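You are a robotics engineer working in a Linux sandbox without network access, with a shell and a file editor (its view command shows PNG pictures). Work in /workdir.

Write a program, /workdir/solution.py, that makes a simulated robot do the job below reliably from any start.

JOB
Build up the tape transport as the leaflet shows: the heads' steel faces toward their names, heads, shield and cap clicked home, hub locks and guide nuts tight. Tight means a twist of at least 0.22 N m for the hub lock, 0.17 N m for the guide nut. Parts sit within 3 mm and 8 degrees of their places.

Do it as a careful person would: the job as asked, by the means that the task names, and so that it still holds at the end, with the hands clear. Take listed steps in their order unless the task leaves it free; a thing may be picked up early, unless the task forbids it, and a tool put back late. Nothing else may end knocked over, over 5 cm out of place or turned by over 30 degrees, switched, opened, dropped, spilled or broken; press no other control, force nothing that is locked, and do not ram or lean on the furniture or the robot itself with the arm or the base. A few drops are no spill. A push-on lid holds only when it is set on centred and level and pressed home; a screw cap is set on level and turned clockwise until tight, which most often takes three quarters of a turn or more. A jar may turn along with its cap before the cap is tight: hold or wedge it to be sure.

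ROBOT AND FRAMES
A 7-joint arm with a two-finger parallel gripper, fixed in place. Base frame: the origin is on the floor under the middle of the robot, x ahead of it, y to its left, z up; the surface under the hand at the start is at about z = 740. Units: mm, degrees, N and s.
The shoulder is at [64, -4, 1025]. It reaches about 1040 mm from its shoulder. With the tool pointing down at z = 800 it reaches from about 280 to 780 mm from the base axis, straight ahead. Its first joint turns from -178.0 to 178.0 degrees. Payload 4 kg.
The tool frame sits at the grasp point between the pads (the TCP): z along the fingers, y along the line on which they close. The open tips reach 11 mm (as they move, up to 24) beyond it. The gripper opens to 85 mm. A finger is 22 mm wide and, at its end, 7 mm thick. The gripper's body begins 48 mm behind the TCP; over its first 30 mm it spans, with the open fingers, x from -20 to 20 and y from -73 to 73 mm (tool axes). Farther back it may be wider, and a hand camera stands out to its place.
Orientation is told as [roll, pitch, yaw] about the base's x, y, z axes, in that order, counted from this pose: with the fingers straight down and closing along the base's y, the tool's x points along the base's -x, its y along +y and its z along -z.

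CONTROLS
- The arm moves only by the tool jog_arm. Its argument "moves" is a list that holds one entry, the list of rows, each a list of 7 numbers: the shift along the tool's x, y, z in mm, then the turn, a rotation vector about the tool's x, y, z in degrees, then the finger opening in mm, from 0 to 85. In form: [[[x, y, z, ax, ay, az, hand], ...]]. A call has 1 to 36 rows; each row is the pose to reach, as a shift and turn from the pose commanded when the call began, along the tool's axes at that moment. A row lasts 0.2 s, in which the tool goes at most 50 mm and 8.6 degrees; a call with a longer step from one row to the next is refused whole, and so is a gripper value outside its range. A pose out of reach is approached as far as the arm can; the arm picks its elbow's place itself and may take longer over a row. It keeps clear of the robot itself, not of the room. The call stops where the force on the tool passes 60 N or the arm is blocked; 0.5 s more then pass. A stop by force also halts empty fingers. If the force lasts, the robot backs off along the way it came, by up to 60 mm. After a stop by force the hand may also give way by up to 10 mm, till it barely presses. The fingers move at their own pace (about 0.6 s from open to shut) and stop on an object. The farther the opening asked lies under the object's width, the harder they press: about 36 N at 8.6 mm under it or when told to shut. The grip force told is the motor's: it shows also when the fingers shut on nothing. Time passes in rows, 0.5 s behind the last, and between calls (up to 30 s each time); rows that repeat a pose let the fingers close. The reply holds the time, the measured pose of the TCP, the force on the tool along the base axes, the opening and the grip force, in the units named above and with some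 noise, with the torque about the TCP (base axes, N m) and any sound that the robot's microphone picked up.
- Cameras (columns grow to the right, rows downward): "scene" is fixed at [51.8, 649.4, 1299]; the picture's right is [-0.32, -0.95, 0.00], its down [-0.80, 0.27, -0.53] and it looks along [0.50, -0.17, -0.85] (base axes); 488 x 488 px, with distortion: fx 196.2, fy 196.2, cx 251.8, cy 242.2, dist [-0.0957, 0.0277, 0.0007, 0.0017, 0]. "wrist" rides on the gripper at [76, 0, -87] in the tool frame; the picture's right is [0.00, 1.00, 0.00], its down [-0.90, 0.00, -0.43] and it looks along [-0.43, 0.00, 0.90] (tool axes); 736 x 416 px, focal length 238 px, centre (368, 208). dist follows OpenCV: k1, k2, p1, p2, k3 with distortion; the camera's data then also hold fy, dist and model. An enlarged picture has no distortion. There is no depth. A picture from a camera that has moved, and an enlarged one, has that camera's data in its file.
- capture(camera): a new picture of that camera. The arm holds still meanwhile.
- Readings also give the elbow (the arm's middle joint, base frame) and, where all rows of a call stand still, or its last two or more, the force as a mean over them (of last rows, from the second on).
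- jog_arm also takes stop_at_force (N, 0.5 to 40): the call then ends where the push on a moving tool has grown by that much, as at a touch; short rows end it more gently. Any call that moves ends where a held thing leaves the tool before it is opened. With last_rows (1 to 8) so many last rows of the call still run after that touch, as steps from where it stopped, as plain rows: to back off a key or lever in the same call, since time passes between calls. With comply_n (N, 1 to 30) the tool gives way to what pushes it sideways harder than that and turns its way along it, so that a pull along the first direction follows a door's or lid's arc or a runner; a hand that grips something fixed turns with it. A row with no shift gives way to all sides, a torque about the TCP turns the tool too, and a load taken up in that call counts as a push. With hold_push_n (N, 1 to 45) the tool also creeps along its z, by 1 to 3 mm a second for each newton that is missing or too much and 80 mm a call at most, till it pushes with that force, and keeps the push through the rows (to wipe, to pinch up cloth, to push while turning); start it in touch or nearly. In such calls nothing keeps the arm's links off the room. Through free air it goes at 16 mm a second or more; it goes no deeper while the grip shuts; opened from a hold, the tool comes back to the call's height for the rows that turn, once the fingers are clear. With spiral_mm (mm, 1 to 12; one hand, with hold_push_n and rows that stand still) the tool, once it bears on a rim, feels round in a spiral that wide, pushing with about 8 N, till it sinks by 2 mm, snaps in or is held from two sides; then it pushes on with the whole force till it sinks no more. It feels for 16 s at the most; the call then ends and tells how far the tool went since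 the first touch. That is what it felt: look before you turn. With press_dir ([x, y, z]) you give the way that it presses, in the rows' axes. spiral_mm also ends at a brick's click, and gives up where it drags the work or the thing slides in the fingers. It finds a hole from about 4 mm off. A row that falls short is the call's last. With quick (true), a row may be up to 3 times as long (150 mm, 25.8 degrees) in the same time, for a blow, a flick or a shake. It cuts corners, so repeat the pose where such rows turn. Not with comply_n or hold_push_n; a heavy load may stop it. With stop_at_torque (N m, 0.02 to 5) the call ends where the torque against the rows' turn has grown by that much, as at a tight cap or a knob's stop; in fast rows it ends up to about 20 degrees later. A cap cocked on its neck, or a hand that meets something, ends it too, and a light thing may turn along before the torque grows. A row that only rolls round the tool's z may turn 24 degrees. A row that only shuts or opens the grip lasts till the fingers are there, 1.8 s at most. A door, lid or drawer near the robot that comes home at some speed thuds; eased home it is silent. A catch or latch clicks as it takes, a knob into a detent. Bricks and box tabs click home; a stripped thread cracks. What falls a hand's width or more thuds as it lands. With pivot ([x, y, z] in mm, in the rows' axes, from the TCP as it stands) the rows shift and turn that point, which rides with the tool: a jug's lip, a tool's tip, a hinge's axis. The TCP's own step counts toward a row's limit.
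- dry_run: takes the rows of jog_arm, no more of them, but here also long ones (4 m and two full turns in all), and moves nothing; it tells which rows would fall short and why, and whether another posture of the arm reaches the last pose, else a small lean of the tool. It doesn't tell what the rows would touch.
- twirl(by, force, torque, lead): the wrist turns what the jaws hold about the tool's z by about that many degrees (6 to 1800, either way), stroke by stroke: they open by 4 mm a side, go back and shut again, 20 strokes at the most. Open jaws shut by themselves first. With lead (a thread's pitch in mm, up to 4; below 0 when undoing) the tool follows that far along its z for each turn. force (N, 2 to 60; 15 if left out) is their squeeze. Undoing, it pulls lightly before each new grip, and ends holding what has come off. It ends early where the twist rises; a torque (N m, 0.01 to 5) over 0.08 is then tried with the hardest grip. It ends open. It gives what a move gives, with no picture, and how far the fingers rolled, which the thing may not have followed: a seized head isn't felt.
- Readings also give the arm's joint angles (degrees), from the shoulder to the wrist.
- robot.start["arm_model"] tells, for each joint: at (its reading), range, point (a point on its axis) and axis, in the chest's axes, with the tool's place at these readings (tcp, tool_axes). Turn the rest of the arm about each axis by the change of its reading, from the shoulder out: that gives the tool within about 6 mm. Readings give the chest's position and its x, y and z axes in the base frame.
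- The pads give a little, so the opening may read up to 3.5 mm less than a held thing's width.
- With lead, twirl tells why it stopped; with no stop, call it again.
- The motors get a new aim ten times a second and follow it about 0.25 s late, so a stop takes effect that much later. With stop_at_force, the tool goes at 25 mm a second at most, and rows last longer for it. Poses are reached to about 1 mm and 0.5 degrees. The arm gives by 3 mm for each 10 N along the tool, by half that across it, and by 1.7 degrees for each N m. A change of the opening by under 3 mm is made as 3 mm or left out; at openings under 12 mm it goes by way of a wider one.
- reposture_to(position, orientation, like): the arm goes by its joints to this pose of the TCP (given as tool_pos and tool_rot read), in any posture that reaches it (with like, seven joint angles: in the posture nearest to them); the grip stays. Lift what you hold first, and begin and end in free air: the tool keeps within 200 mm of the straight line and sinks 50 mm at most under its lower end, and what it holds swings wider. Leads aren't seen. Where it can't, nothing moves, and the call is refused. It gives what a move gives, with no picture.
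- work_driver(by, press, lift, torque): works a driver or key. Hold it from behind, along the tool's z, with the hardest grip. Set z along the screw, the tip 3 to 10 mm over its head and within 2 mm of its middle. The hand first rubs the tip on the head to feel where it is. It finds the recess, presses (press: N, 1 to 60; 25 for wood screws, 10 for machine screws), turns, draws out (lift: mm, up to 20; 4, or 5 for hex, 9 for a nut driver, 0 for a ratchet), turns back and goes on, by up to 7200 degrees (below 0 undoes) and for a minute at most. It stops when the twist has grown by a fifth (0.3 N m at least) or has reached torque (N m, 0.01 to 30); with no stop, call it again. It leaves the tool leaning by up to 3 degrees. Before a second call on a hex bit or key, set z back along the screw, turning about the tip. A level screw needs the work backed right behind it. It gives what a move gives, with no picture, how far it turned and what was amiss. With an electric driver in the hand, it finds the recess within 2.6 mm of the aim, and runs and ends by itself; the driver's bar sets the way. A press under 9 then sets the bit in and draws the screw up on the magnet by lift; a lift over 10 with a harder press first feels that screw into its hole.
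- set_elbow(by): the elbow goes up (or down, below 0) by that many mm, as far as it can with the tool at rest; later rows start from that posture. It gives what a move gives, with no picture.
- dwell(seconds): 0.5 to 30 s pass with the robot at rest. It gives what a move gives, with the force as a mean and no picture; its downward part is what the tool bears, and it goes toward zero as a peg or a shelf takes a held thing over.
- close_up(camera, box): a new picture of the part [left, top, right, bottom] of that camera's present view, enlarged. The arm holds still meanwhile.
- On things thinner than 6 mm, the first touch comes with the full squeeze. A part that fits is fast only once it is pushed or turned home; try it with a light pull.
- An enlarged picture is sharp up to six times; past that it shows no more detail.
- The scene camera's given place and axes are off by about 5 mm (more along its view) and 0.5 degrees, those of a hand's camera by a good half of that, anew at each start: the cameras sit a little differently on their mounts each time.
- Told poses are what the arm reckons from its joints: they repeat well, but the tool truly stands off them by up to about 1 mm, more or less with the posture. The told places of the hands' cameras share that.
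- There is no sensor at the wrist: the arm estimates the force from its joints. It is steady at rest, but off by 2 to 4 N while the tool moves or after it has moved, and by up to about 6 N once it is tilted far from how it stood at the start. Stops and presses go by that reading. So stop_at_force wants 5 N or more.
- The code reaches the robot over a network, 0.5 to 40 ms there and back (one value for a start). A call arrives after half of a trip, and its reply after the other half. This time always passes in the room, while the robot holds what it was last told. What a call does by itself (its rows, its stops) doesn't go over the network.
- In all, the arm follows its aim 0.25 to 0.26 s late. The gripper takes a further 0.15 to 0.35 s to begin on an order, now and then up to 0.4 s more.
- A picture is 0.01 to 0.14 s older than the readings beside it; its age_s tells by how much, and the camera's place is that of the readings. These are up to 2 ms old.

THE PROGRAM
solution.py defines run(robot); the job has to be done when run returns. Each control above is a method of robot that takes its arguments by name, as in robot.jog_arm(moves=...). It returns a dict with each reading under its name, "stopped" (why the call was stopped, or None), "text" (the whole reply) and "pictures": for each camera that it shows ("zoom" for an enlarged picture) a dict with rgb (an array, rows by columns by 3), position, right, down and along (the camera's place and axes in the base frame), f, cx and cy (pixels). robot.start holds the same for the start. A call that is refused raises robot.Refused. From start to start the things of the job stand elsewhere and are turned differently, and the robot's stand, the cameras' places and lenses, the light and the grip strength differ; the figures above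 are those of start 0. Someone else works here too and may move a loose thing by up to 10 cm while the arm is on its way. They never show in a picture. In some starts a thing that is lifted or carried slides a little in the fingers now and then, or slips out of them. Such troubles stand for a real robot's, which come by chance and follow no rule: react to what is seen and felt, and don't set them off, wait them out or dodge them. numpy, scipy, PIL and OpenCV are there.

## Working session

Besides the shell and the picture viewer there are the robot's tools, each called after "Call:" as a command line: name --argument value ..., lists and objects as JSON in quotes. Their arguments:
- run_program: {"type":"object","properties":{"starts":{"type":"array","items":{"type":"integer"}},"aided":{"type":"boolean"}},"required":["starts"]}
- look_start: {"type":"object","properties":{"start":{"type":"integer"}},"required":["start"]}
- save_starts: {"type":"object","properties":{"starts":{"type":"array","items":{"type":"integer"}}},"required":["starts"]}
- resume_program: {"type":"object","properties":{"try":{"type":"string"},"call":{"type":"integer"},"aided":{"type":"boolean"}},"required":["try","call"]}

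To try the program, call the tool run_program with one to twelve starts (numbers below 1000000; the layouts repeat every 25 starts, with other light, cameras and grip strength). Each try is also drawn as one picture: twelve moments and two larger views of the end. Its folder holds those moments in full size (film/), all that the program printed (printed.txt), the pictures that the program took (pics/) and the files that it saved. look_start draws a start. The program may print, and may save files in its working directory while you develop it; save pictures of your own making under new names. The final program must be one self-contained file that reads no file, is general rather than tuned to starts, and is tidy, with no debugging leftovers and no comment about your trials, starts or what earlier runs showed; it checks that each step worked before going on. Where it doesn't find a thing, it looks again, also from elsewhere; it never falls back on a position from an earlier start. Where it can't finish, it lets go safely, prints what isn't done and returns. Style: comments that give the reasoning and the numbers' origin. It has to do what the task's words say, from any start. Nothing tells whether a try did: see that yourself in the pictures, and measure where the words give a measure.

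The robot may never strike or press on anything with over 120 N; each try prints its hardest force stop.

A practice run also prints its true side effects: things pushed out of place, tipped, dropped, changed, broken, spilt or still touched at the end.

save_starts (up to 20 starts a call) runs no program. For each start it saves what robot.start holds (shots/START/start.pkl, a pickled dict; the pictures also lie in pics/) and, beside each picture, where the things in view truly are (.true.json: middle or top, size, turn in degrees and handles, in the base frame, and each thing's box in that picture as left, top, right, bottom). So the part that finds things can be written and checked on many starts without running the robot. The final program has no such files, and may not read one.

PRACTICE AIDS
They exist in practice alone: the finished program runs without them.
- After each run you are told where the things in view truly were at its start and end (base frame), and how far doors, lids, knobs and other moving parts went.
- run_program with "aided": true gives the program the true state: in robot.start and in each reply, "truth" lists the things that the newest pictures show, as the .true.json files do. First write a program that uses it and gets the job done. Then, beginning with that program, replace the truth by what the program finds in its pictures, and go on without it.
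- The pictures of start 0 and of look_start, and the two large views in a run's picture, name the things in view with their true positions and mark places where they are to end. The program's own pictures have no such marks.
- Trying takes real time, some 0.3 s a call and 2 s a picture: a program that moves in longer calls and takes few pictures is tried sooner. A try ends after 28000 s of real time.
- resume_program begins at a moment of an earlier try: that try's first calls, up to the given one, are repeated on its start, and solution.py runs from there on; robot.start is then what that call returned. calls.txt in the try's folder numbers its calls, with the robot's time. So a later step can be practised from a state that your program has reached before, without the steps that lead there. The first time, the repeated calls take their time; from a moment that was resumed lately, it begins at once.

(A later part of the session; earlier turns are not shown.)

```bash
cd /workdir && cat dev/p3*.py dev/p4*.py
```

```text
class Shape:
    """A body made of upright cylinders and boxes, with the edges that a camera sees on it.

    rounds: (x, y, radius, z0, z1); boxes: (x0, x1, y0, y1, z0, z1); rings (x, y, radius, z) and
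    panels (x0, x1, y0, y1, z) are outlines drawn on its level faces: holes and printing; curves are
    rows of points on other edges.
    Plain boxes take up room but show no edges. Tints name the colours of the rounds, then the boxes.
    Edge points lie `pitch` apart, but a straight edge has `least` of them, and a ring four times as many.
    """

    def __init__(self, rounds=(), boxes=(), rings=(), panels=(), curves=(), plain=(), tints=(), pitch=2.0, least=3):
        self.rounds = np.array(rounds, float).reshape(-1, 5)
        self.boxes = np.array([*boxes, *plain], float).reshape(-1, 6)
        self.tints = list(tints)
        self.pitch = pitch
        pieces = []

        def ring(x, y, r, z):
            a = np.linspace(0, 2 * np.pi, max(4 * least, round(2 * np.pi * r / pitch)), endpoint=False) + 0.1
            pieces.append(np.c_[x + r * np.cos(a), y + r * np.sin(a), z + 0 * a, -np.sin(a), np.cos(a), 0 * a])

        def line(a, b):
            a, b = np.array(a, float), np.array(b, float)
            n = max(least, round(np.linalg.norm(b - a) / pitch))
            pieces.append(np.c_[a + np.outer((np.arange(n) + 1) / (n + 1), b - a), np.tile(unit(b - a), (n, 1))])

        def panel(x0, x1, y0, y1, z):
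            corners = [(x0, y0, z), (x1, y0, z), (x1, y1, z), (x0, y1, z)]
            for i in range(4):
                line(corners[i - 1], corners[i])

        for x, y, r, z0, z1 in self.rounds:
            ring(x, y, r, z0)
            ring(x, y, r, z1)
        for x0, x1, y0, y1, z0, z1 in boxes:
            panel(x0, x1, y0, y1, z0)
            panel(x0, x1, y0, y1, z1)
            for x, y in itertools.product((x0, x1), (y0, y1)):
                line((x, y, z0), (x, y, z1))
        for item in rings:
            ring(*item)
        for item in panels:
            panel(*item)
        pieces += [np.c_[curve, unit(np.gradient(curve, axis=0))] for curve in curves]
        self.fixed = np.vstack(pieces)
        self.walls = np.array([(x, y, r, z, side) for x, y, r, z0, z1 in self.rounds for side in (-1, 1)
                               for z in np.linspace(z0, z1, max(2, round((z1 - z0) / pitch)) + 2)[1:-1]])
        self.skin = self.patches()
        self.points = np.vstack([self.fixed[::2, :3], self.skin[:, :3]])
        self.middle = (self.points.min(0) + self.points.max(0)) / 2
        self.size = np.linalg.norm(self.points - self.middle, axis=1).max()

    def patches(self):
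        """Small patches of the surface, as rows of place, normal, area and the solid's number."""
        def cells(low, high):
            n = int(np.clip((high - low) / (2.5 * self.pitch), 2, 16))
            return low + (np.arange(n) + 0.5) * (high - low) / n

        rows = []
        for number, (x, y, r, z0, z1) in enumerate(self.rounds):
            around, heights, radii = cells(0, 2 * np.pi * r) / r, cells(z0, z1), cells(0.35 * r, r)
            for c, s in zip(np.cos(around), np.sin(around)):
                rows += [(x + r * c, y + r * s, z, c, s, 0, 2 * np.pi * r * (z1 - z0) / len(around) / len(heights), number)
                         for z in heights]
                rows += [(x + d * c, y + d * s, z, 0, 0, up, 2 * np.pi * d * 0.65 * r / len(around) / len(radii), number)
                         for d in radii for z, up in ((z0, -1), (z1, 1))]
        for number, box in enumerate(self.boxes, len(self.rounds)):
            spans = box.reshape(3, 2)
            for axis, side in itertools.product(range(3), (0, 1)):
                places = list(itertools.product(*(spans[i, side:side + 1] if i == axis else cells(*spans[i])
                                                  for i in range(3))))
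                area = np.prod(np.delete(np.diff(spans), axis)) / len(places)
                rows += [(*p, *np.eye(3)[axis] * (2 * side - 1), area, number) for p in places]
        rows = np.array(rows)
        return rows[self.distance(rows[:, :3] + 0.2 * rows[:, 3:6]) > 0]

    def distance(self, points):
        """How far points (in the body's frame) lie outside the body; below 0 inside."""
        x, y, z = np.moveaxis(points, -1, 0)
        gaps = [(np.maximum(x0 - x, x - x1), np.maximum(y0 - y, y - y1), np.maximum(z0 - z, z - z1))
                for x0, x1, y0, y1, z0, z1 in self.boxes]
        gaps += [(np.hypot(x - cx, y - cy) - r, np.maximum(z0 - z, z - z1)) for cx, cy, r, z0, z1 in self.rounds]
        return np.min([np.sqrt(sum(np.maximum(g, 0) ** 2 for g in gap)) + np.minimum(np.max(gap, 0), 0)
                       for gap in gaps], 0)

    def entry(self, points, way, shrink=0.0):
        """At what share of `way` rays from the points enter the body (its own frame); inf for a miss."""
        way = np.where(np.abs(way) < 1e-9, 1e-9, way)
        spans = []
        for box in self.boxes:
            a, b = (box[0::2] + shrink - points) / way, (box[1::2] - shrink - points) / way
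            spans.append((np.minimum(a, b).max(-1), np.maximum(a, b).min(-1)))
        flat = (way[..., :2] ** 2).sum(-1)
        for x, y, r, z0, z1 in self.rounds:
            off = points[..., :2] - (x, y)
            mid = -(off * way[..., :2]).sum(-1) / flat
            half = np.sqrt(np.maximum(mid ** 2 - ((off ** 2).sum(-1) - (r - shrink) ** 2) / flat, 0))
            a, b = (z0 + shrink - points[..., 2]) / way[..., 2], (z1 - shrink - points[..., 2]) / way[..., 2]
            spans.append((np.maximum(mid - half, np.minimum(a, b)), np.minimum(mid + half, np.maximum(a, b))))
        return np.min([np.where((enter < leave) & (leave > 0), enter, np.inf) for enter, leave in spans], 0)

    def hides(self, points, eye):
        """Whether the body stands between each point and the eye (both in its own frame)."""
        return self.entry(points, eye - points, shrink=0.1) < 1

    def edges(self, eyes, every=1):
        """Edge points, their directions and whether they show, for eyes (n, 3) in the body's frame."""
        items = np.broadcast_to(self.fixed, (len(eyes),) + self.fixed.shape)
        if len(self.walls):
            x, y, r, z, side = self.walls.T
            dx, dy = eyes[:, :1] - x, eyes[:, 1:2] - y
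            a = np.arctan2(dy, dx) + side * np.arccos(np.minimum(r / np.maximum(np.hypot(dx, dy), 1e-6), 1))
            sides = np.stack([x + r * np.cos(a), y + r * np.sin(a), z + 0 * a, 0 * a, 0 * a, 1 + 0 * a], -1)
            items = np.concatenate([items, sides], 1)
        points, directions = items[:, ::every, :3], items[:, ::every, 3:]
        sight = unit(eyes[:, None] - points)
        end_on = np.abs((sight * directions).sum(-1)) > 0.96
        return points, directions, ~self.hides(points, eyes[:, None]) & ~end_on

    def faces(self, eyes):
        """How large each patch of the skin looks from each eye (n, 3); 0 where it is hidden."""
        points, normals = self.skin[:, :3], self.skin[:, 3:6]
        facing = np.maximum((unit(eyes[:, None] - points) * normals).sum(-1), 0)
        return facing * self.skin[:, 6] * ~self.hides(points, eyes[:, None])


def sample(image, pixels):
    flat = np.ascontiguousarray(pixels, np.float32).reshape(-1, pixels.shape[-2], 2)
    out = cv2.remap(image, flat, None, cv2.INTER_LINEAR, borderMode=cv2.BORDER_REPLICATE)
    return out.reshape(pixels.shape[:-1] + image.shape[2:])


def match_edges(shape, pose, view, reach, covers=()):
    """Looks up to `reach` mm to both sides of each of the model's edges for the picture's edge.

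    Returns the points (base frame), their normals in the picture, the offsets found (px), the
    clearness of each (0 to 1), the scale (px per mm) and the points' numbers in the model.
    """
    eye = view.pose[:3, 3]
    points, directions, shown = (a[0] for a in shape.edges(apply(inv(pose), eye[None])))
    points, directions = apply(pose, points), directions @ pose[:3, :3].T
    pixels = view.project(points)
    depth = (points - eye) @ view.pose[:3, 2]
    shown = shown.copy()
    shown[shown] = view.sees(points[shown], covers)
    index = np.flatnonzero(shown)
    if not len(index):
        return None
    points, pixels, scale = points[index], pixels[index], view.f / depth[index]
    along = unit(view.project(points + 0.1 * directions[index]) - pixels)
    normal = along[:, ::-1] * (1, -1)
    span = np.maximum(reach * scale, 1.5)
    n = int(min(span.max(), 40) * 2) + 2
    steps = np.arange(-n, n + 1) * 0.5
    gx, gy, noise = view.gradients()
    energy = 0
    for slide in (-1.5, 0.0, 1.5):
        spots = (pixels + slide * along)[:, None] + steps[:, None] * normal[:, None]
        energy = energy + np.stack([sample(gx, spots), sample(gy, spots)], -1) / 3
    across = np.linalg.norm((energy * normal[:, None, None]).sum(-1), axis=-1)
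    lengthwise = np.linalg.norm((energy * along[:, None, None]).sum(-1), axis=-1)
    left, mid, right = across[:, :-2], across[:, 1:-1], across[:, 2:]
    strength = np.maximum(mid - 1.5 * lengthwise[:, 1:-1] - noise, 0) * ((mid >= left) & (mid > right))
    clear = strength / (strength + 2 * noise)
    near = np.exp(-(steps[1:-1] / span[:, None]) ** 2) * (np.abs(steps[1:-1]) <= span[:, None])
    pick = (np.arange(len(index)), np.argmax(clear * strength ** 0.25 * near, 1))
    bend = np.minimum(left[pick] - 2 * mid[pick] + right[pick], -1e-6)
    offset = steps[1:-1][pick[1]] + 0.25 * np.clip((left[pick] - right[pick]) / bend, -1, 1)
    return points, normal, offset, clear[pick] * (near[pick] > 0), scale, index


def pixel_jacobian(view, points, normal, about):
    """How far each point moves along its normal (px) for a twist of the points about a frame."""
    local = apply(inv(view.pose), points)
    z = local[:, 2:]
    pull = view.f / z * np.c_[normal, -(normal * local[:, :2]).sum(1, keepdims=True) / z]
    pull = pull @ view.pose[:3, :3].T @ about[:3, :3]
    return np.c_[pull, np.cross(apply(inv(about), points), pull)]


def edge_weights(offset, clear, scale, reach):
    width = np.maximum(0.5 * reach * scale, 0.7)
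    return clear ** 2 / (1 + (offset / width) ** 2) ** 2 / (0.3 + 0.1 * scale) ** 2


def fit_pose(shape, pose, views, reaches=(3, 2, 1.2, 0.8, 0.5), covers=(), anchor=None):
    """Moves the model until its edges lie on those of the pictures.

    anchor = (pose, frame, spreads): what is known beforehand, as six spreads (mm, radians) along
    and about that frame's axes.
    """
    for reach in np.repeat(reaches, 2):
        H, g = np.diag([0.3] * 3 + [60.0] * 3), np.zeros(6)
        for view in views:
            found = match_edges(shape, pose, view, reach, covers)
            if found is not None:
                points, normal, offset, clear, scale, _ = found
                J = pixel_jacobian(view, points, normal, pose)
                weight = edge_weights(offset, clear, scale, reach)
                H += J.T @ (J * weight[:, None])
                g += J.T @ (weight * offset)
        if anchor is not None:
            known, axes, spreads = anchor
            turned = Rotation.from_matrix(known[:3, :3] @ pose[:3, :3].T).as_rotvec()
            A = np.kron(np.eye(2), axes[:3, :3].T @ pose[:3, :3]) / np.array(spreads)[:, None]
            miss = np.r_[(known[:3, 3] - pose[:3, 3]) @ axes[:3, :3], turned @ axes[:3, :3]] / spreads
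            H += A.T @ A
            g += A.T @ miss
        pose = pose @ twist(np.linalg.solve(H, g))
    return pose


def edge_support(shape, pose, views, covers=(), slack=0.6, least=0.15):
    """How well the pictures bear out the model's edges, from 0 to 1.

    The worst direction counts half, so that one long straight edge doesn't pass for a thing.
    """
    scores, counts = [], []
    for view in views:
        found = match_edges(shape, pose, view, 1.5 * slack, covers)
        if found is not None:
            _, normal, offset, clear, scale, _ = found
            marks = clear * np.exp(-(offset / np.maximum(slack * scale, 1.0)) ** 2)
            facing = (normal @ np.array([heading(a)[:2] for a in range(0, 180, 30)]).T) ** 2
            scores.append((marks.mean() + (marks @ facing / (facing.sum(0) + 0.5)).min()) / 2)
            counts.append(len(marks))
    return np.average(scores, weights=counts) if sum(counts) > least * len(shape.fixed) else 0.0


def fit_mount(shape, pose, views, mount, reaches, height=None):
    """Finds how the camera sits on its mount, together with the pose of the body that all views show.

    Each view may be off a little by itself, as the arm truly stands up to 1 mm from where it reckons.
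    Views from above tell little of the camera's place along its axis; the body's `height` settles that.
    """
    slack = np.zeros((len(views), 6))
    firmness = np.tile(30 / np.repeat([0.3, 0.001], 3) ** 2, len(views))
    for reach in np.repeat(reaches, 2):
        H = np.diag(np.r_[np.tile([0.3] * 3 + [60.0] * 3, 2), firmness])
        g = np.r_[np.zeros(12), -firmness * slack.ravel()]
        if height is not None:
            H[2, 2] += 1500
            g[2] += 1500 * (height - pose[2, 3])
        for i, view in enumerate(views):
            view.pose = view.told @ twist(slack[i]) @ mount
            found = match_edges(shape, pose, view, reach)
            if found is not None:
                points, normal, offset, clear, scale, _ = found
                camera = -pixel_jacobian(view, points, normal, view.pose)
                J = np.zeros((len(points), len(g)))
                J[:, np.r_[:12, 12 + 6 * i:18 + 6 * i]] = np.c_[pixel_jacobian(view, points, normal, pose), camera, camera]
                weight = edge_weights(offset, clear, scale, reach)
                H += J.T @ (J * weight[:, None])
                g += J.T @ (weight * offset)
        step = np.linalg.solve(H, g).reshape(-1, 6)
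        pose, mount, slack = pose @ twist(step[0]), mount @ twist(step[1]), slack + step[2:]
    return pose, mount


# All sizes were measured with the wrist camera. Outlines lie a little inside the chamfered edges.
TABLE_TOP, MAT_TOP, DECK_TOP = 740.0, 748.0, 788.3
TABLE_FRONT = -200         # the table's near edge, from the middle of the mat

# The deck's frame lies on its top, x along the long side, the heads' names toward -y.
SPINDLES = [(-100, 66), (100, 66)]
GUIDES = [(-148, -50), (148, -50)]
SOCKETS = [(-52, -30), (-10, -30), (32, -30)]
SHIELD_POSTS = [(-80, -30), (60, -30)]
PIN = (82, -94)
SLOTS = [(-60, 0), (0, 0), (60, 0)]


class Kind:
    """A sort of thing: its shape and colour, the attitudes that the search tries, and how it is held.

    grips: (frame, half width, half height, thickness, cost) of each pair of faces that the pads may
    close on, along the frame's y; on a round part the pads touch along a line, which has no width.
    alike: the turns that leave it looking the same.
    """

    def __init__(self, name, shape, attitudes=(), tint=None, grips=(), alike=(np.eye(4),)):
        self.name, self.shape, self.attitudes, self.tint = name, shape, np.array(attitudes), tint
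        self.grips, self.alike = grips, np.array(alike)
        self.round = not len(shape.boxes)
        self.sure = 0.38 if shape.size > 35 else 0.58 if self.round else 0.48      # scores that look-alikes stay under


def leanings(tilts):
    """Rotations that lean the upright by these angles, in directions about 14 degrees apart."""
    return [turn(heading(way), tilt) for tilt in tilts
            for way in np.linspace(0, 360, max(1, round(26 * math.sin(math.radians(tilt)))), endpoint=False)]


def spun(rests, step, around=360):
    return [turn(UP, yaw) @ rest for rest in rests for yaw in np.arange(0, around, step)]


def turned(name, tint, steps, tilts, band, thickness, bores, pitch=1.5, blind=None):
    """A round part from its steps (radius, top), starting at z = 0; the pads hold it on a band (from, to).

    A `blind` bore ends at that height, where a groove runs round the part.
    """
    feet = [0] + [top for _, top in steps]
    rings = [(0, 0, r, 0) for r in bores] + [(0, 0, steps[0][0], blind) if blind else (0, 0, r, feet[-1]) for r in bores]
    shape = Shape([(0, 0, r, foot, top) for (r, top), foot in zip(steps, feet)], tints=[tint] * len(steps),
                  rings=rings, pitch=pitch, least=12 if blind else 3)
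    alike = frame(spins(UP, np.arange(0, 360, 15)))
    if len(steps) == 1 and not blind:
        alike = [*alike, *(frame(turn(X, 180), feet[-1] * UP) @ alike)]
    grips = [(shift(z=np.mean(band)), 0, np.ptp(band) / 2, thickness, 0)]
    if len(steps) == 1:
        grips.append((frame(turn(X, 90), (0, 0, feet[-1] / 2)), 6, 6, feet[-1], 0))
    return Kind(name, shape, leanings(tilts), tint, grips, alike)


def head(name, tint):
    """A head's frame lies under its body, in the middle of the peg; the steel face looks along -y.

    That face mirrors the mat and shows no clear edges, so it is mostly the peg that tells the attitude,
    and a grip from face to back is best: it settles what the camera measures least well.
    """
    shape = Shape(boxes=[(-9.7, 9.7, -6.9, 10.7, 0.3, 21.6), (-5.6, 5.6, -3.15, 3.15, -6.8, 0.3)],
                  curves=[[heading(a) * (9.8, -5.8, 0) + (0, -7, z) for a in range(12, 180, 12)] for z in (0.3, 21.6)],
                  plain=[(-8.4, 8.4, -10.2, -6.9, 0.5, 21.4), (-4.5, 4.5, -12.6, -10.2, 0.5, 21.4)],
                  tints=[tint, "brass"], pitch=1.8, least=10)
    rests = [turn(axis, 90) for axis in (X, -X, Y, -Y)] + [turn(X, 180), np.eye(3)]
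    tipped = [turn(heading(way), tilt) @ rest for rest in rests for tilt, step in ((18, 90), (36, 90))
              for way in range(0, 360, step)] + [turn(heading(way), 26) @ rest for rest in rests for way in range(45, 360, 90)]
    grips = [(frame(turn(UP, yaw), (0, -1, 11)), 4, 11, 24, 0) for yaw in (0, 180)]
    grips += [(frame(turn(UP, yaw), (0, 1, 11)), 8, 11, 20, 1.5) for yaw in (90, 270)]
    grips += [(frame(turn(X, roll), (0, 0, 7.4)), 6, 4, 29, 0) for roll in (90, 270)]
    return Kind(name, shape, spun(rests, 10) + spun(tipped, 20), tint, grips)


DECK = Kind("deck", Shape(
    rounds=[(*p, *size) for p in SPINDLES for size in ((10.3, 0, 3), (3.9, 3, 51.2))]
    + [(*p, *size) for p in GUIDES for size in ((7.9, 0, 4), (2.9, 4, 47.3))]
    + [(*p, *size) for p in SHIELD_POSTS for size in ((5, 0, 35.4), (3, 35.4, 43.3))]
    + [(82, -68, 7.6, 0, 4), (82, -68, 3.9, 4, 27.5), (*PIN, 2.9, 5, 30.3)],
    boxes=[(-179.2, 179.2, -124.2, 124.2, -4, 0), (-68, 48, -44, -16, 0, 8), (29.7, 90.3, -101.3, -86.7, 0, 5)],
    plain=[(-179.2, 179.2, -124.2, 124.2, -40, -4)], rings=[(*p, 49.3, 0) for p in SPINDLES],
    panels=[(x - 6.55, x + 6.55, y - 4.15, y + 4.15, 8) for x, y in SOCKETS]
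    + [(x - 19.15, x + 19.15, -68.4, -56.1, 0) for x, _ in SOCKETS],
    tints=[None] * 15 + ["bright", "black"], pitch=3), spun([np.eye(3)], 3), "bright")
RACK = Kind("rack", Shape(boxes=[(-85, 85, -18, 18, 0, 10)], tints=["wood"],
                          panels=[(x - 6.6, x + 6.6, -4.15, 4.15, 10) for x, _ in SLOTS]), spun([np.eye(3)], 3, 180), "wood")
MAT = Kind("mat", Shape(boxes=[(-439.5, 439.5, -159.5, 159.5, -8, 0)], pitch=8))
LEAFLET = Kind("leaflet", Shape(boxes=[(-220, 220, -5, 300, -30, 7)], pitch=12))
LEAFLET_SLOPE = 62

ANY_TILT = (0, 13, 26, 39, 55, 72, 90)
REEL = turned("reel table", "steel", [(44.5, 6), (15.4, 20)], (0, 6, 12, 24, 36, 48), (6.5, 20), 32, [4.8], pitch=2)
ADAPTOR = turned("hub adaptor", "black", [(37.8, 8), (24.8, 30)], (0, 8, 16, 28, 40, 54, 120), (10, 30), 50, [4.7], pitch=2)
LOCK = turned("hub lock", "orange", [(16, 16)], ANY_TILT, (2, 16), 32, [4.4])
FLANGE = turned("guide flange", "steel", [(15.6, 8)], ANY_TILT, (0, 8), 32, [3.9])
SLEEVE = turned("guide sleeve", "pale", [(10.4, 15.6)], ANY_TILT, (0.5, 15.6), 21, [3.5])
NUT = turned("guide nut", "brass", [(12.1, 13)], ANY_TILT, (1.5, 13), 24.5, [3.8])
ROLLER = turned("pinch roller", "black", [(18, 15.4)], ANY_TILT, (1, 15.4), 36, [3.5, 7.6])
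CAP = turned("cap", "red", [(10.8, 12.6)], ANY_TILT + (108, 125, 141, 160, 180), (0.5, 12.6), 22, [3.6], blind=10)
SHIELD = Kind("shield", Shape(boxes=[(-80, 80, -16.9, 16.9, 0.2, 11.8)], tints=["blue"],
                              rings=[(x, 0, 3.6, z) for x in (-70, 70) for z in (0.2, 11.8)]),
              spun([turn(X, roll) for roll in (0, -15, 15, -30, 30, 90)], 3, 180), "blue",
              [(shift(z=6), 9, 6, 34, 0)], frame(spins(UP, [0, 180])))
HEADS = ERASE, RECORD, PLAY = head("erase head", "black"), head("record head", "red"), head("play head", "green")
STOCK = {RACK: 1, SHIELD: 1, REEL: 2, ADAPTOR: 2, ROLLER: 1, LOCK: 2, NUT: 2, SLEEVE: 2, FLANGE: 4, CAP: 1, RECORD: 1,
         PLAY: 1, ERASE: 1}


def reach_of(width):
    """How far the fingertips stand beyond the TCP; they swing on links of 57 mm."""
    return 24 - 57.15 * (0.996 - math.sqrt(1 - ((width / 2 - 5.2) / 57.15) ** 2))


def hand_boxes(width):
    """The two fingers from tip to knuckle, the palm, then with 5 mm to spare: body, camera, housings and wrist."""
    w, tip = width / 2, reach_of(width)
    finger = [(11, w, w + 7.5, tip - 14, tip), (11, w, w + 10, tip - 26, tip - 14), (11, w, w + 15, tip - 38, tip - 26),
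              (19.5, min(w, 12), w + 32, -78, tip - 38)]
    return [(-x, x, *sorted((s * y0, s * y1)), z0, z1) for x, y0, y1, z0, z1 in finger for s in (-1, 1)] + [
        (-20, 20, -40, 40, -78, -54), (-45, 45, -48, 48, -142, -74), (45, 109, -27, 27, -130, -74),
        (-80, 95, -53, 53, -200, -135), (-53, 53, -53, 53, -355, -200)]


@functools.lru_cache(None)
def hand_shape(width):
    return Shape(boxes=hand_boxes(width)[:10], pitch=40)


@functools.lru_cache(None)
def hand_points(width):
    """Points on the hand, tips first, close enough together that no post fits between them."""
    clouds = []
    for number, box in enumerate(hand_boxes(width)):
        step = 3.7 if number < 4 else 6.5 if number < 11 else 11
        axes = [np.linspace(low, high, math.ceil((high - low) / step) + 1) for low, high in np.reshape(box, (3, 2))]
        points = np.stack(np.meshgrid(*axes), -1).reshape(-1, 3)
        clouds.append(points[((points == box[0::2]) | (points == box[1::2])).any(1)])
    return np.vstack(clouds)


@functools.lru_cache(None)
def grasp_families(kind):
    """All ways to hold a part, as (thickness, tool poses in the part's frame, their costs), best first.

    Within a family the tool leans alike about the closing line, and differs in depth and side shift.
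    The more of the held faces lies well within the pads, the lower the cost.
    """
    families = []
    for (faces, half_width, half_height, thickness, cost), lean in itertools.product(kind.grips, np.arange(-180, 180, 7.5)):
        contact = apply(faces, [(x * half_width, 0, z * half_height) for x in (-1, 0, 1) for z in np.linspace(-0.95, 0.95, 20)])
        tip, fingers, found = reach_of(thickness), hand_points(round(thickness + 5))[:450], []
        for side, depth in itertools.product((0, -3.5, 3.5, -7, 7), np.arange(half_height - 1.6, -5, -1.25)):
            grasp = faces @ frame(turn(Y, lean) @ FLIP) @ shift(x=side, z=depth - tip)
            x, _, z = apply(inv(grasp), contact).T
            share = np.mean(ramp(np.abs(x), 10.5, 8) * ramp(tip - z, 0, 2.5))
            if share > 0.28 and kind.shape.distance(apply(grasp, fingers)).min() > 1.2:
                found.append((cost - 2 * math.log(share) + 0.04 * abs(side), grasp))
        if found:
            costs, grasps = zip(*sorted(found, key=lambda item: item[0]))
            families.append((thickness, np.array(grasps), costs))
    return families


class Seat:
    """Where a part goes on the deck or the rack, and how it is made fast there.

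    z is the height of its underside when it is home, mouth that at which it first meets its post
    or socket. A screwed part has a torque to reach and a thread's pitch.
    """

    def __init__(self, kind, xy, z, mouth, click=False, torque=0.0, pitch=0.0, base=DECK, yaw=0):
        self.kind, self.pose, self.mouth, self.base = kind, frame(turn(UP, yaw), (*xy, z)), mouth, base
        self.depth = mouth - z
        self.entry = 0.9 if click and kind in HEADS else 4        # sunk by that much, it has found its hole
        self.click, self.torque, self.pitch = click, torque, pitch


# The leaflet's steps in their order. The torques asked lie well over those needed (0.22 and 0.17 N m).
STEPS = [
    *(Seat(REEL, xy, 3, 52) for xy in SPINDLES),
    *(Seat(ADAPTOR, xy, 9, 52) for xy in SPINDLES),
    *(Seat(LOCK, xy, 39, 52, torque=0.34, pitch=1.25) for xy in SPINDLES),
    *(Seat(kind, xy, 8, 15, click=True) for kind, xy in zip(HEADS, SOCKETS)),
    Seat(SHIELD, np.mean(SHIELD_POSTS, 0), 35, 44, click=True),
    *(Seat(FLANGE, xy, 4, 48) for xy in GUIDES),
    *(Seat(SLEEVE, xy, 12, 48) for xy in GUIDES),
    *(Seat(FLANGE, xy, 28, 48) for xy in GUIDES),
    *(Seat(NUT, xy, 36, 48, torque=0.27, pitch=1.0) for xy in GUIDES),
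    Seat(ROLLER, PIN, 5, 31),
    Seat(CAP, PIN, 21, 31, click=True),
]
```

```bash
cd /workdir && cat dev/p5*.py dev/p6*.py
```

```text
def level_grid(centre, cell, nx, ny=None):
    x, y = np.meshgrid(np.arange(-nx, nx + 1), np.arange(-(ny or nx), (ny or nx) + 1))
    return np.dstack([x, y, 0 * x]) * cell + centre


def edge_field(image):
    """The edges of an image as cosine and sine of twice their direction; faint ones count less."""
    light = np.log(image.astype(np.float32) + 20)
    gx, gy = (cv2.Sobel(light, cv2.CV_32F, *d) / 8 for d in ((1, 0), (0, 1)))
    a, b = (gy * gy - gx * gx).sum(2), -2 * (gx * gy).sum(2)
    return np.stack([a, b]) / (np.hypot(a, b) + 0.05 ** 2)


def tint_weights(shape, seen):
    """Shares of the skin's patches in the colour score: a small patch of its own colour counts much."""
    solids = shape.skin[:, 7].astype(int)
    weights = {}
    for name in set(shape.tints) - {None}:
        area = seen * np.isin(solids, [i for i, tint in enumerate(shape.tints) if tint == name])
        weights[name] = area / np.sqrt(area.sum(-1, keepdims=True) + 1e-6)
    total = sum(w.sum(-1, keepdims=True) for w in weights.values())
    return {name: w / (total + 1e-6) for name, w in weights.items()}


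def guesses(kind, views, spot, span, covers=(), count=6):
    """The poses near a spot on the ground whose outline and colours match the pictures best.

    Each attitude of the model is laid over each picture at every shift; the pictures' scores
    are then added up for each place in space.
    """
    shape, R = kind.shape, kind.attitudes
    cell = max(shape.size / 28, 0.9)
    n, k = math.ceil(span / cell), math.ceil(1.5 * shape.size / cell)
    rise = -((shape.points - shape.middle) @ R[:, 2].T).min(0)
    middles = spot + rise[:, None] * UP
    centre = spot + rise.mean() * UP
    places = np.array(list(itertools.product(range(-n, n + 1), range(-n, n + 1), np.array([-6, -3, 0, 3, 6]) / cell)))
    margin = n + math.ceil(8 / cell)
    grid = level_grid(centre, cell, k + margin)
    total = np.zeros((len(R), len(places)), np.float32)
    for view in views:
        eye = view.pose[:3, 3]
        seen = view.sees(grid, covers).astype(np.float32)
        if seen[k:-k, k:-k].mean() < 0.3:
            continue

        def flat(points):
            ray = np.einsum("nij,nkj->nki", R, points - shape.middle) + middles[:, None] - eye
            return (eye[:2] + ray[..., :2] * (centre[2] - eye[2]) / ray[..., 2:] - centre[:2]) / cell

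        eyes = np.einsum("nij,ni->nj", R, eye - middles) + shape.middle
        points, directions, shown = shape.edges(eyes, every=2)
        at = flat(points)
        dx, dy = np.moveaxis(unit(flat(points + 0.1 * directions) - at), -1, 0)
        share = shown / (shown.sum(1, keepdims=True) + 1e-6)
        layers = [(cv2.GaussianBlur(field * seen, (0, 0), 0.7), at, share * weight) for field, weight in
                  zip(edge_field(view.plan(view.rgb, grid)), (dx * dx - dy * dy, 2 * dx * dy))]
        at = flat(np.broadcast_to(shape.skin[:, :3], (len(R), len(shape.skin), 3)))
        layers += [(view.plan(view.tint(name), grid) * seen, at, 0.6 * weight)
                   for name, weight in tint_weights(shape, shape.faces(eyes)).items()]
        score = 0
        for image, at, weight in layers:
            rows, items = np.nonzero(weight)
            x, y = np.clip(np.rint(at[rows, items]).astype(int) + k, 0, 2 * k).T
            used, columns = np.unique(y * (2 * k + 1) + x, return_inverse=True)
            windows = np.lib.stride_tricks.sliding_window_view(image, (2 * margin + 1,) * 2)[divmod(used, 2 * k + 1)]
            model = sparse.csr_matrix((weight[rows, items].astype(np.float32), (rows, columns)), (len(R), len(used)))
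            score = score + model @ windows.reshape(len(used), (2 * margin + 1) ** 2).astype(np.float32)
        slant = (centre - eye)[:2] / (eye[2] - centre[2])
        x, y = np.clip(np.rint(places[:, :2] + places[:, 2:] * slant).astype(int) + margin, 0, 2 * margin).T
        total += score[:, y * (2 * margin + 1) + x]
    total -= 0.003 * cell * np.abs(places[:, 2])
    best, poses = total.argmax(1), []
    for i in np.argsort(-total.max(1)):
        pose = frame(R[i], middles[i] + places[best[i]] * cell - R[i] @ shape.middle)
        if all((angle(pose[:3, 2], other[:3, 2]) if kind.round else apart(pose, other)[1]) > 22 for other in poses):
            poses.append(pose)
            if len(poses) == count:
                break
    return poses


def spill(kind, pose, view):
    """How much of the thing's colour lies 4 mm outside its outline, where there should be none."""
    if kind.tint in ("steel", "pale", "green"):       # the table's and the mat's own colours
        return 0.0
    middle = apply(pose, kind.shape.middle)
    centre, ways = view.project(middle), np.array([heading(a)[:2] for a in range(0, 360, 15)])
    support = ((view.project(apply(pose, kind.shape.points)) - centre) @ ways.T).max(0)
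    support += 4 * view.f / np.linalg.norm(middle - view.pose[:3, 3])
    radii = (support / np.maximum(ways @ ways.T, 1e-3)).min(1)
    return sample(view.tint(kind.tint), (centre + radii[:, None] * ways)[None]).mean()


def judge(kind, pose, views, covers=()):
    """How well the pictures bear out a pose, from 0 to 1: its edges, and less so its colours."""
    shape = kind.shape
    edges = edge_support(shape, pose, views, covers, slack=max(0.7, shape.size / 120))
    points, fits, areas = apply(pose, shape.skin[:, :3]), [], []
    for view in views:
        seen = shape.faces(apply(inv(pose), view.pose[None, :3, 3]))[0] * view.sees(points, covers)
        pixels = view.project(points)[None]
        fit = sum(weight @ sample(view.tint(name), pixels)[0] for name, weight in tint_weights(shape, seen).items())
        fits.append(min(1.0, fit / 0.8) * ramp(spill(kind, pose, view), 0.8, 0.3))
        areas.append(seen.sum())
    return edges * (0.25 + 0.75 * np.average(fits, weights=areas)) if sum(areas) else 0.0


def settle(shape, pose, views, covers=(), reach=None):
    """Fits a guess. One picture alone hardly tells the height, which is then kept as it is."""
    reach = reach or max(2.0, shape.size / 22)
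    middle = apply(pose, shape.middle)[None]
    spread = 2.0 if sum(view.sees(middle, covers)[0] for view in views) > 1 else 0.1
    return fit_pose(shape, pose, views, np.geomspace(reach, 0.7, 4), covers, (pose, np.eye(4), (9, 9, spread, 1, 1, 1)))


def identify(kind, views, spot, span=12, covers=(), count=6):
    """The best pose of a thing near a spot on the ground, as (score, pose)."""
    views = [view for view in views if view.sees(level_grid(spot, kind.shape.size / 2, 1), covers).any()]
    poses = [settle(kind.shape, pose, views, covers) for pose in guesses(kind, views, spot, span, covers, count)]
    return max(((judge(kind, pose, views, covers), pose) for pose in poses), key=lambda found: found[0])


class Chart:
    """Pictures laid onto a level grid, to find the spots where a kind of thing may lie."""

    CELL = 2.0

    def __init__(self, views, grid, allowed):
        self.views, self.grid = views, grid
        self.fields = [edge_field(view.plan(view.rgb, grid)) for view in views]
        self.seen, self.known = [view.sees(grid) & allowed for view in views], 0

    def spots(self, kind, count, covers):
        """Blobs of the thing's colour and size, with circles of its radius or with edges of all directions."""
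        for view, seen in zip(self.views, self.seen):
            seen[seen] = view.sees(self.grid[seen], covers[self.known:])
        self.known = len(covers)
        shape = kind.shape
        radius = (shape.rounds[0, 2] if kind.round else 0.5 * shape.size) / self.CELL
        x, y = np.meshgrid(*[np.arange(-math.ceil(radius) - 4, math.ceil(radius) + 5)] * 2)
        ring = np.exp(-((np.hypot(x, y) - radius) / 1.2) ** 2)
        ring = ring / ring.sum() * -np.exp(2j * np.arctan2(y, x))
        score = np.zeros(self.grid.shape[:2], np.float32)
        for view, seen, field in zip(self.views, self.seen, self.fields):
            seen = cv2.erode(seen.astype(np.float32), np.ones((3, 3)))
            tint = view.plan(view.tint(kind.tint), self.grid) * seen
            inner = cv2.GaussianBlur(tint, (0, 0), 0.6 * radius)
            found = inner - cv2.GaussianBlur(tint, (0, 0), 1.5 * radius) / (cv2.GaussianBlur(seen, (0, 0), 1.5 * radius) + 0.01)
            if kind.round:
                circle = cv2.filter2D(field[0] * seen, -1, ring.real) + cv2.filter2D(field[1] * seen, -1, ring.imag)
                found = 0.5 * found + circle * ramp(inner, 0, 0.5)
            elif shape.size < 30:
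                a, b, busy = (cv2.GaussianBlur(layer * seen, (0, 0), radius) for layer in (*field, np.hypot(*field)))
                found = 0.5 * np.maximum(found, 0) + 2 * (busy - np.hypot(a, b)) * ramp(inner, 0, 0.4)
            score += cv2.GaussianBlur(cv2.dilate(np.maximum(found * seen, 0) ** 2, np.ones((5, 5))), (0, 0), 2)
        score /= np.maximum(cv2.GaussianBlur(np.sum(self.seen, 0, np.float32), (0, 0), 3), 1)
        spots = []
        while len(spots) < count and score.max() > 0.06 ** 2:
            row, column = np.unravel_index(score.argmax(), score.shape)
            spots.append(self.grid[row, column])
            cv2.circle(score, (int(column), int(row)), int(1.3 * radius) + 5, 0, -1)
        return spots


def find_mat(view):
    """The mat in the scene picture, as (score, pose): a green oblong with no green around its two ends."""
    cell = 8.0
    x, y, _ = np.abs(np.moveaxis(level_grid(0, cell, 61, 26), -1, 0))
    inner = (x < MAT.shape.boxes[0, 1]) & (y < MAT.shape.boxes[0, 3])
    wings, border = inner & (x > 190), ~inner & (x > 190)        # the deck hides the middle
    kernel = (wings / wings.sum() - border / border.sum()).astype(np.float32)
    found = []
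    for yaw in np.arange(-180, 0, 1.5):
        plane = frame(turn(UP, yaw), (0, 0, MAT_TOP))
        grid = apply(plane, level_grid(550 * Y, cell, 112, 68))
        image, seen = view.plan(view.rgb, grid), view.sees(grid)
        lit = seen & (image.max(2) > 60)
        if lit.any():
            light = np.log(image.astype(np.float32) + 20)
            green = np.minimum(light[..., 1] - light[..., 0], light[..., 1] - light[..., 2])
            green = ramp(green - np.median(green[lit]), 0, 0.15) * seen
            score = cv2.filter2D(green, -1, kernel, borderType=cv2.BORDER_CONSTANT)
            found.append((score.max(), frame(plane[:3, :3], grid.reshape(-1, 3)[score.argmax()])))
    return max(found, key=lambda item: item[0], default=(0, None))


def find_leaflet(views, mat, covers):
    """The leaflet stands behind the mat; its foot is a bright edge as long as the sheet is wide."""
    cell, found = 2.0, []
    for yaw in np.arange(-30, 30.5, 1.0):
        plane = mat @ frame(turn(UP, yaw), (0, 280, TABLE_TOP - MAT_TOP))
        grid = apply(plane, level_grid(0, cell, 200, 65))
        behind = apply(inv(mat), grid)[..., 1] > MAT.shape.boxes[0, 3] + 10
        total = weight = 0
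        for view in views:
            light = np.log(view.plan(view.rgb, grid).mean(2) + 20)
            seen = view.sees(grid, covers) & behind
            total += np.clip(np.roll(light, -2, 0) - np.roll(light, 2, 0), 0, 0.12) * seen
            weight += seen
        score = cv2.blur(total / np.maximum(weight, 1), (round(420 / cell), 1))[2:-2]
        found.append((score.max(), frame(plane[:3, :3], grid[2:-2].reshape(-1, 3)[score.argmax()])))
    return max(found, key=lambda item: item[0])[1] @ frame(turn(X, LEAFLET_SLOPE))


class Thing:
    """A thing whose pose is known. `seat` is set while it sits on one, `fast` once it is clicked in or tight."""

    def __init__(self, kind, pose, score=1.0):
        self.kind, self.shape, self.pose, self.score = kind, kind.shape, pose, score
        self.seat = self.cached = None
        self.fast = False

    @property
    def middle(self):
        return apply(self.pose, self.shape.middle)

    def overlaps(self, other):
        """Whether more than an eighth of either one's skin lies within the other."""
        return np.linalg.norm(self.middle - other.middle) < 2 * (self.shape.size + other.shape.size) and any(
            (b.shape.distance(apply(inv(b.pose) @ a.pose, a.shape.skin[:, :3])) < -1.0).mean() > 0.12
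            for a, b in ((self, other), (other, self)))

    def heights(self):
        """The corner (x, y) and the heights of its top on a 1 mm grid."""
        if self.cached is None or np.abs(self.cached[0] - self.pose)[:3].max() > 1e-3:
            points = apply(self.pose, self.shape.points)
            low, high = np.floor(points.min(0) - 4).astype(int), np.ceil(points.max(0) + 4).astype(int)
            above = np.stack(np.mgrid[low[0]:high[0], low[1]:high[1], high[2]:high[2] + 1], -1)[:, :, 0]
            depth = self.shape.entry(apply(inv(self.pose), above), -self.pose[2, :3])
            self.cached = self.pose, low[:2], (high[2] - depth).astype(np.float32)
        return self.cached[1:]


class Relief:
    """The height of all that stands on the table, widened by a margin; the hand has to stay above it."""

    CORNER = np.array([-700, -1300])

    def __init__(self, things, margin=2):
        self.top = np.full((2100, 2600), TABLE_TOP, np.float32)
        for thing in things:
            corner, heights = thing.heights()
            x, y = corner - self.CORNER
            patch = self.top[x:x + heights.shape[0], y:y + heights.shape[1]]
            np.maximum(patch, heights, out=patch)
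        self.top = cv2.dilate(self.top, cv2.getStructuringElement(cv2.MORPH_ELLIPSE, (2 * margin + 1,) * 2))

    def height(self, points):
        x, y = np.moveaxis(np.rint(points[..., :2] - self.CORNER).astype(int), -1, 0)
        return self.top[x.clip(0, self.top.shape[0] - 1), y.clip(0, self.top.shape[1] - 1)]

    def clears(self, poses, points, gap):
        """For each pose, whether all points that ride with it lie at least `gap` above the relief."""
        left = np.arange(len(poses))
        for chunk in np.split(points, [150, 600]):
            placed = chunk @ poses[left, :3, :3].transpose(0, 2, 1) + poses[left, None, :3, 3]
            left = left[(placed[..., 2] - self.height(placed) >= gap).all(1)]
        return np.isin(np.arange(len(poses)), left)
```

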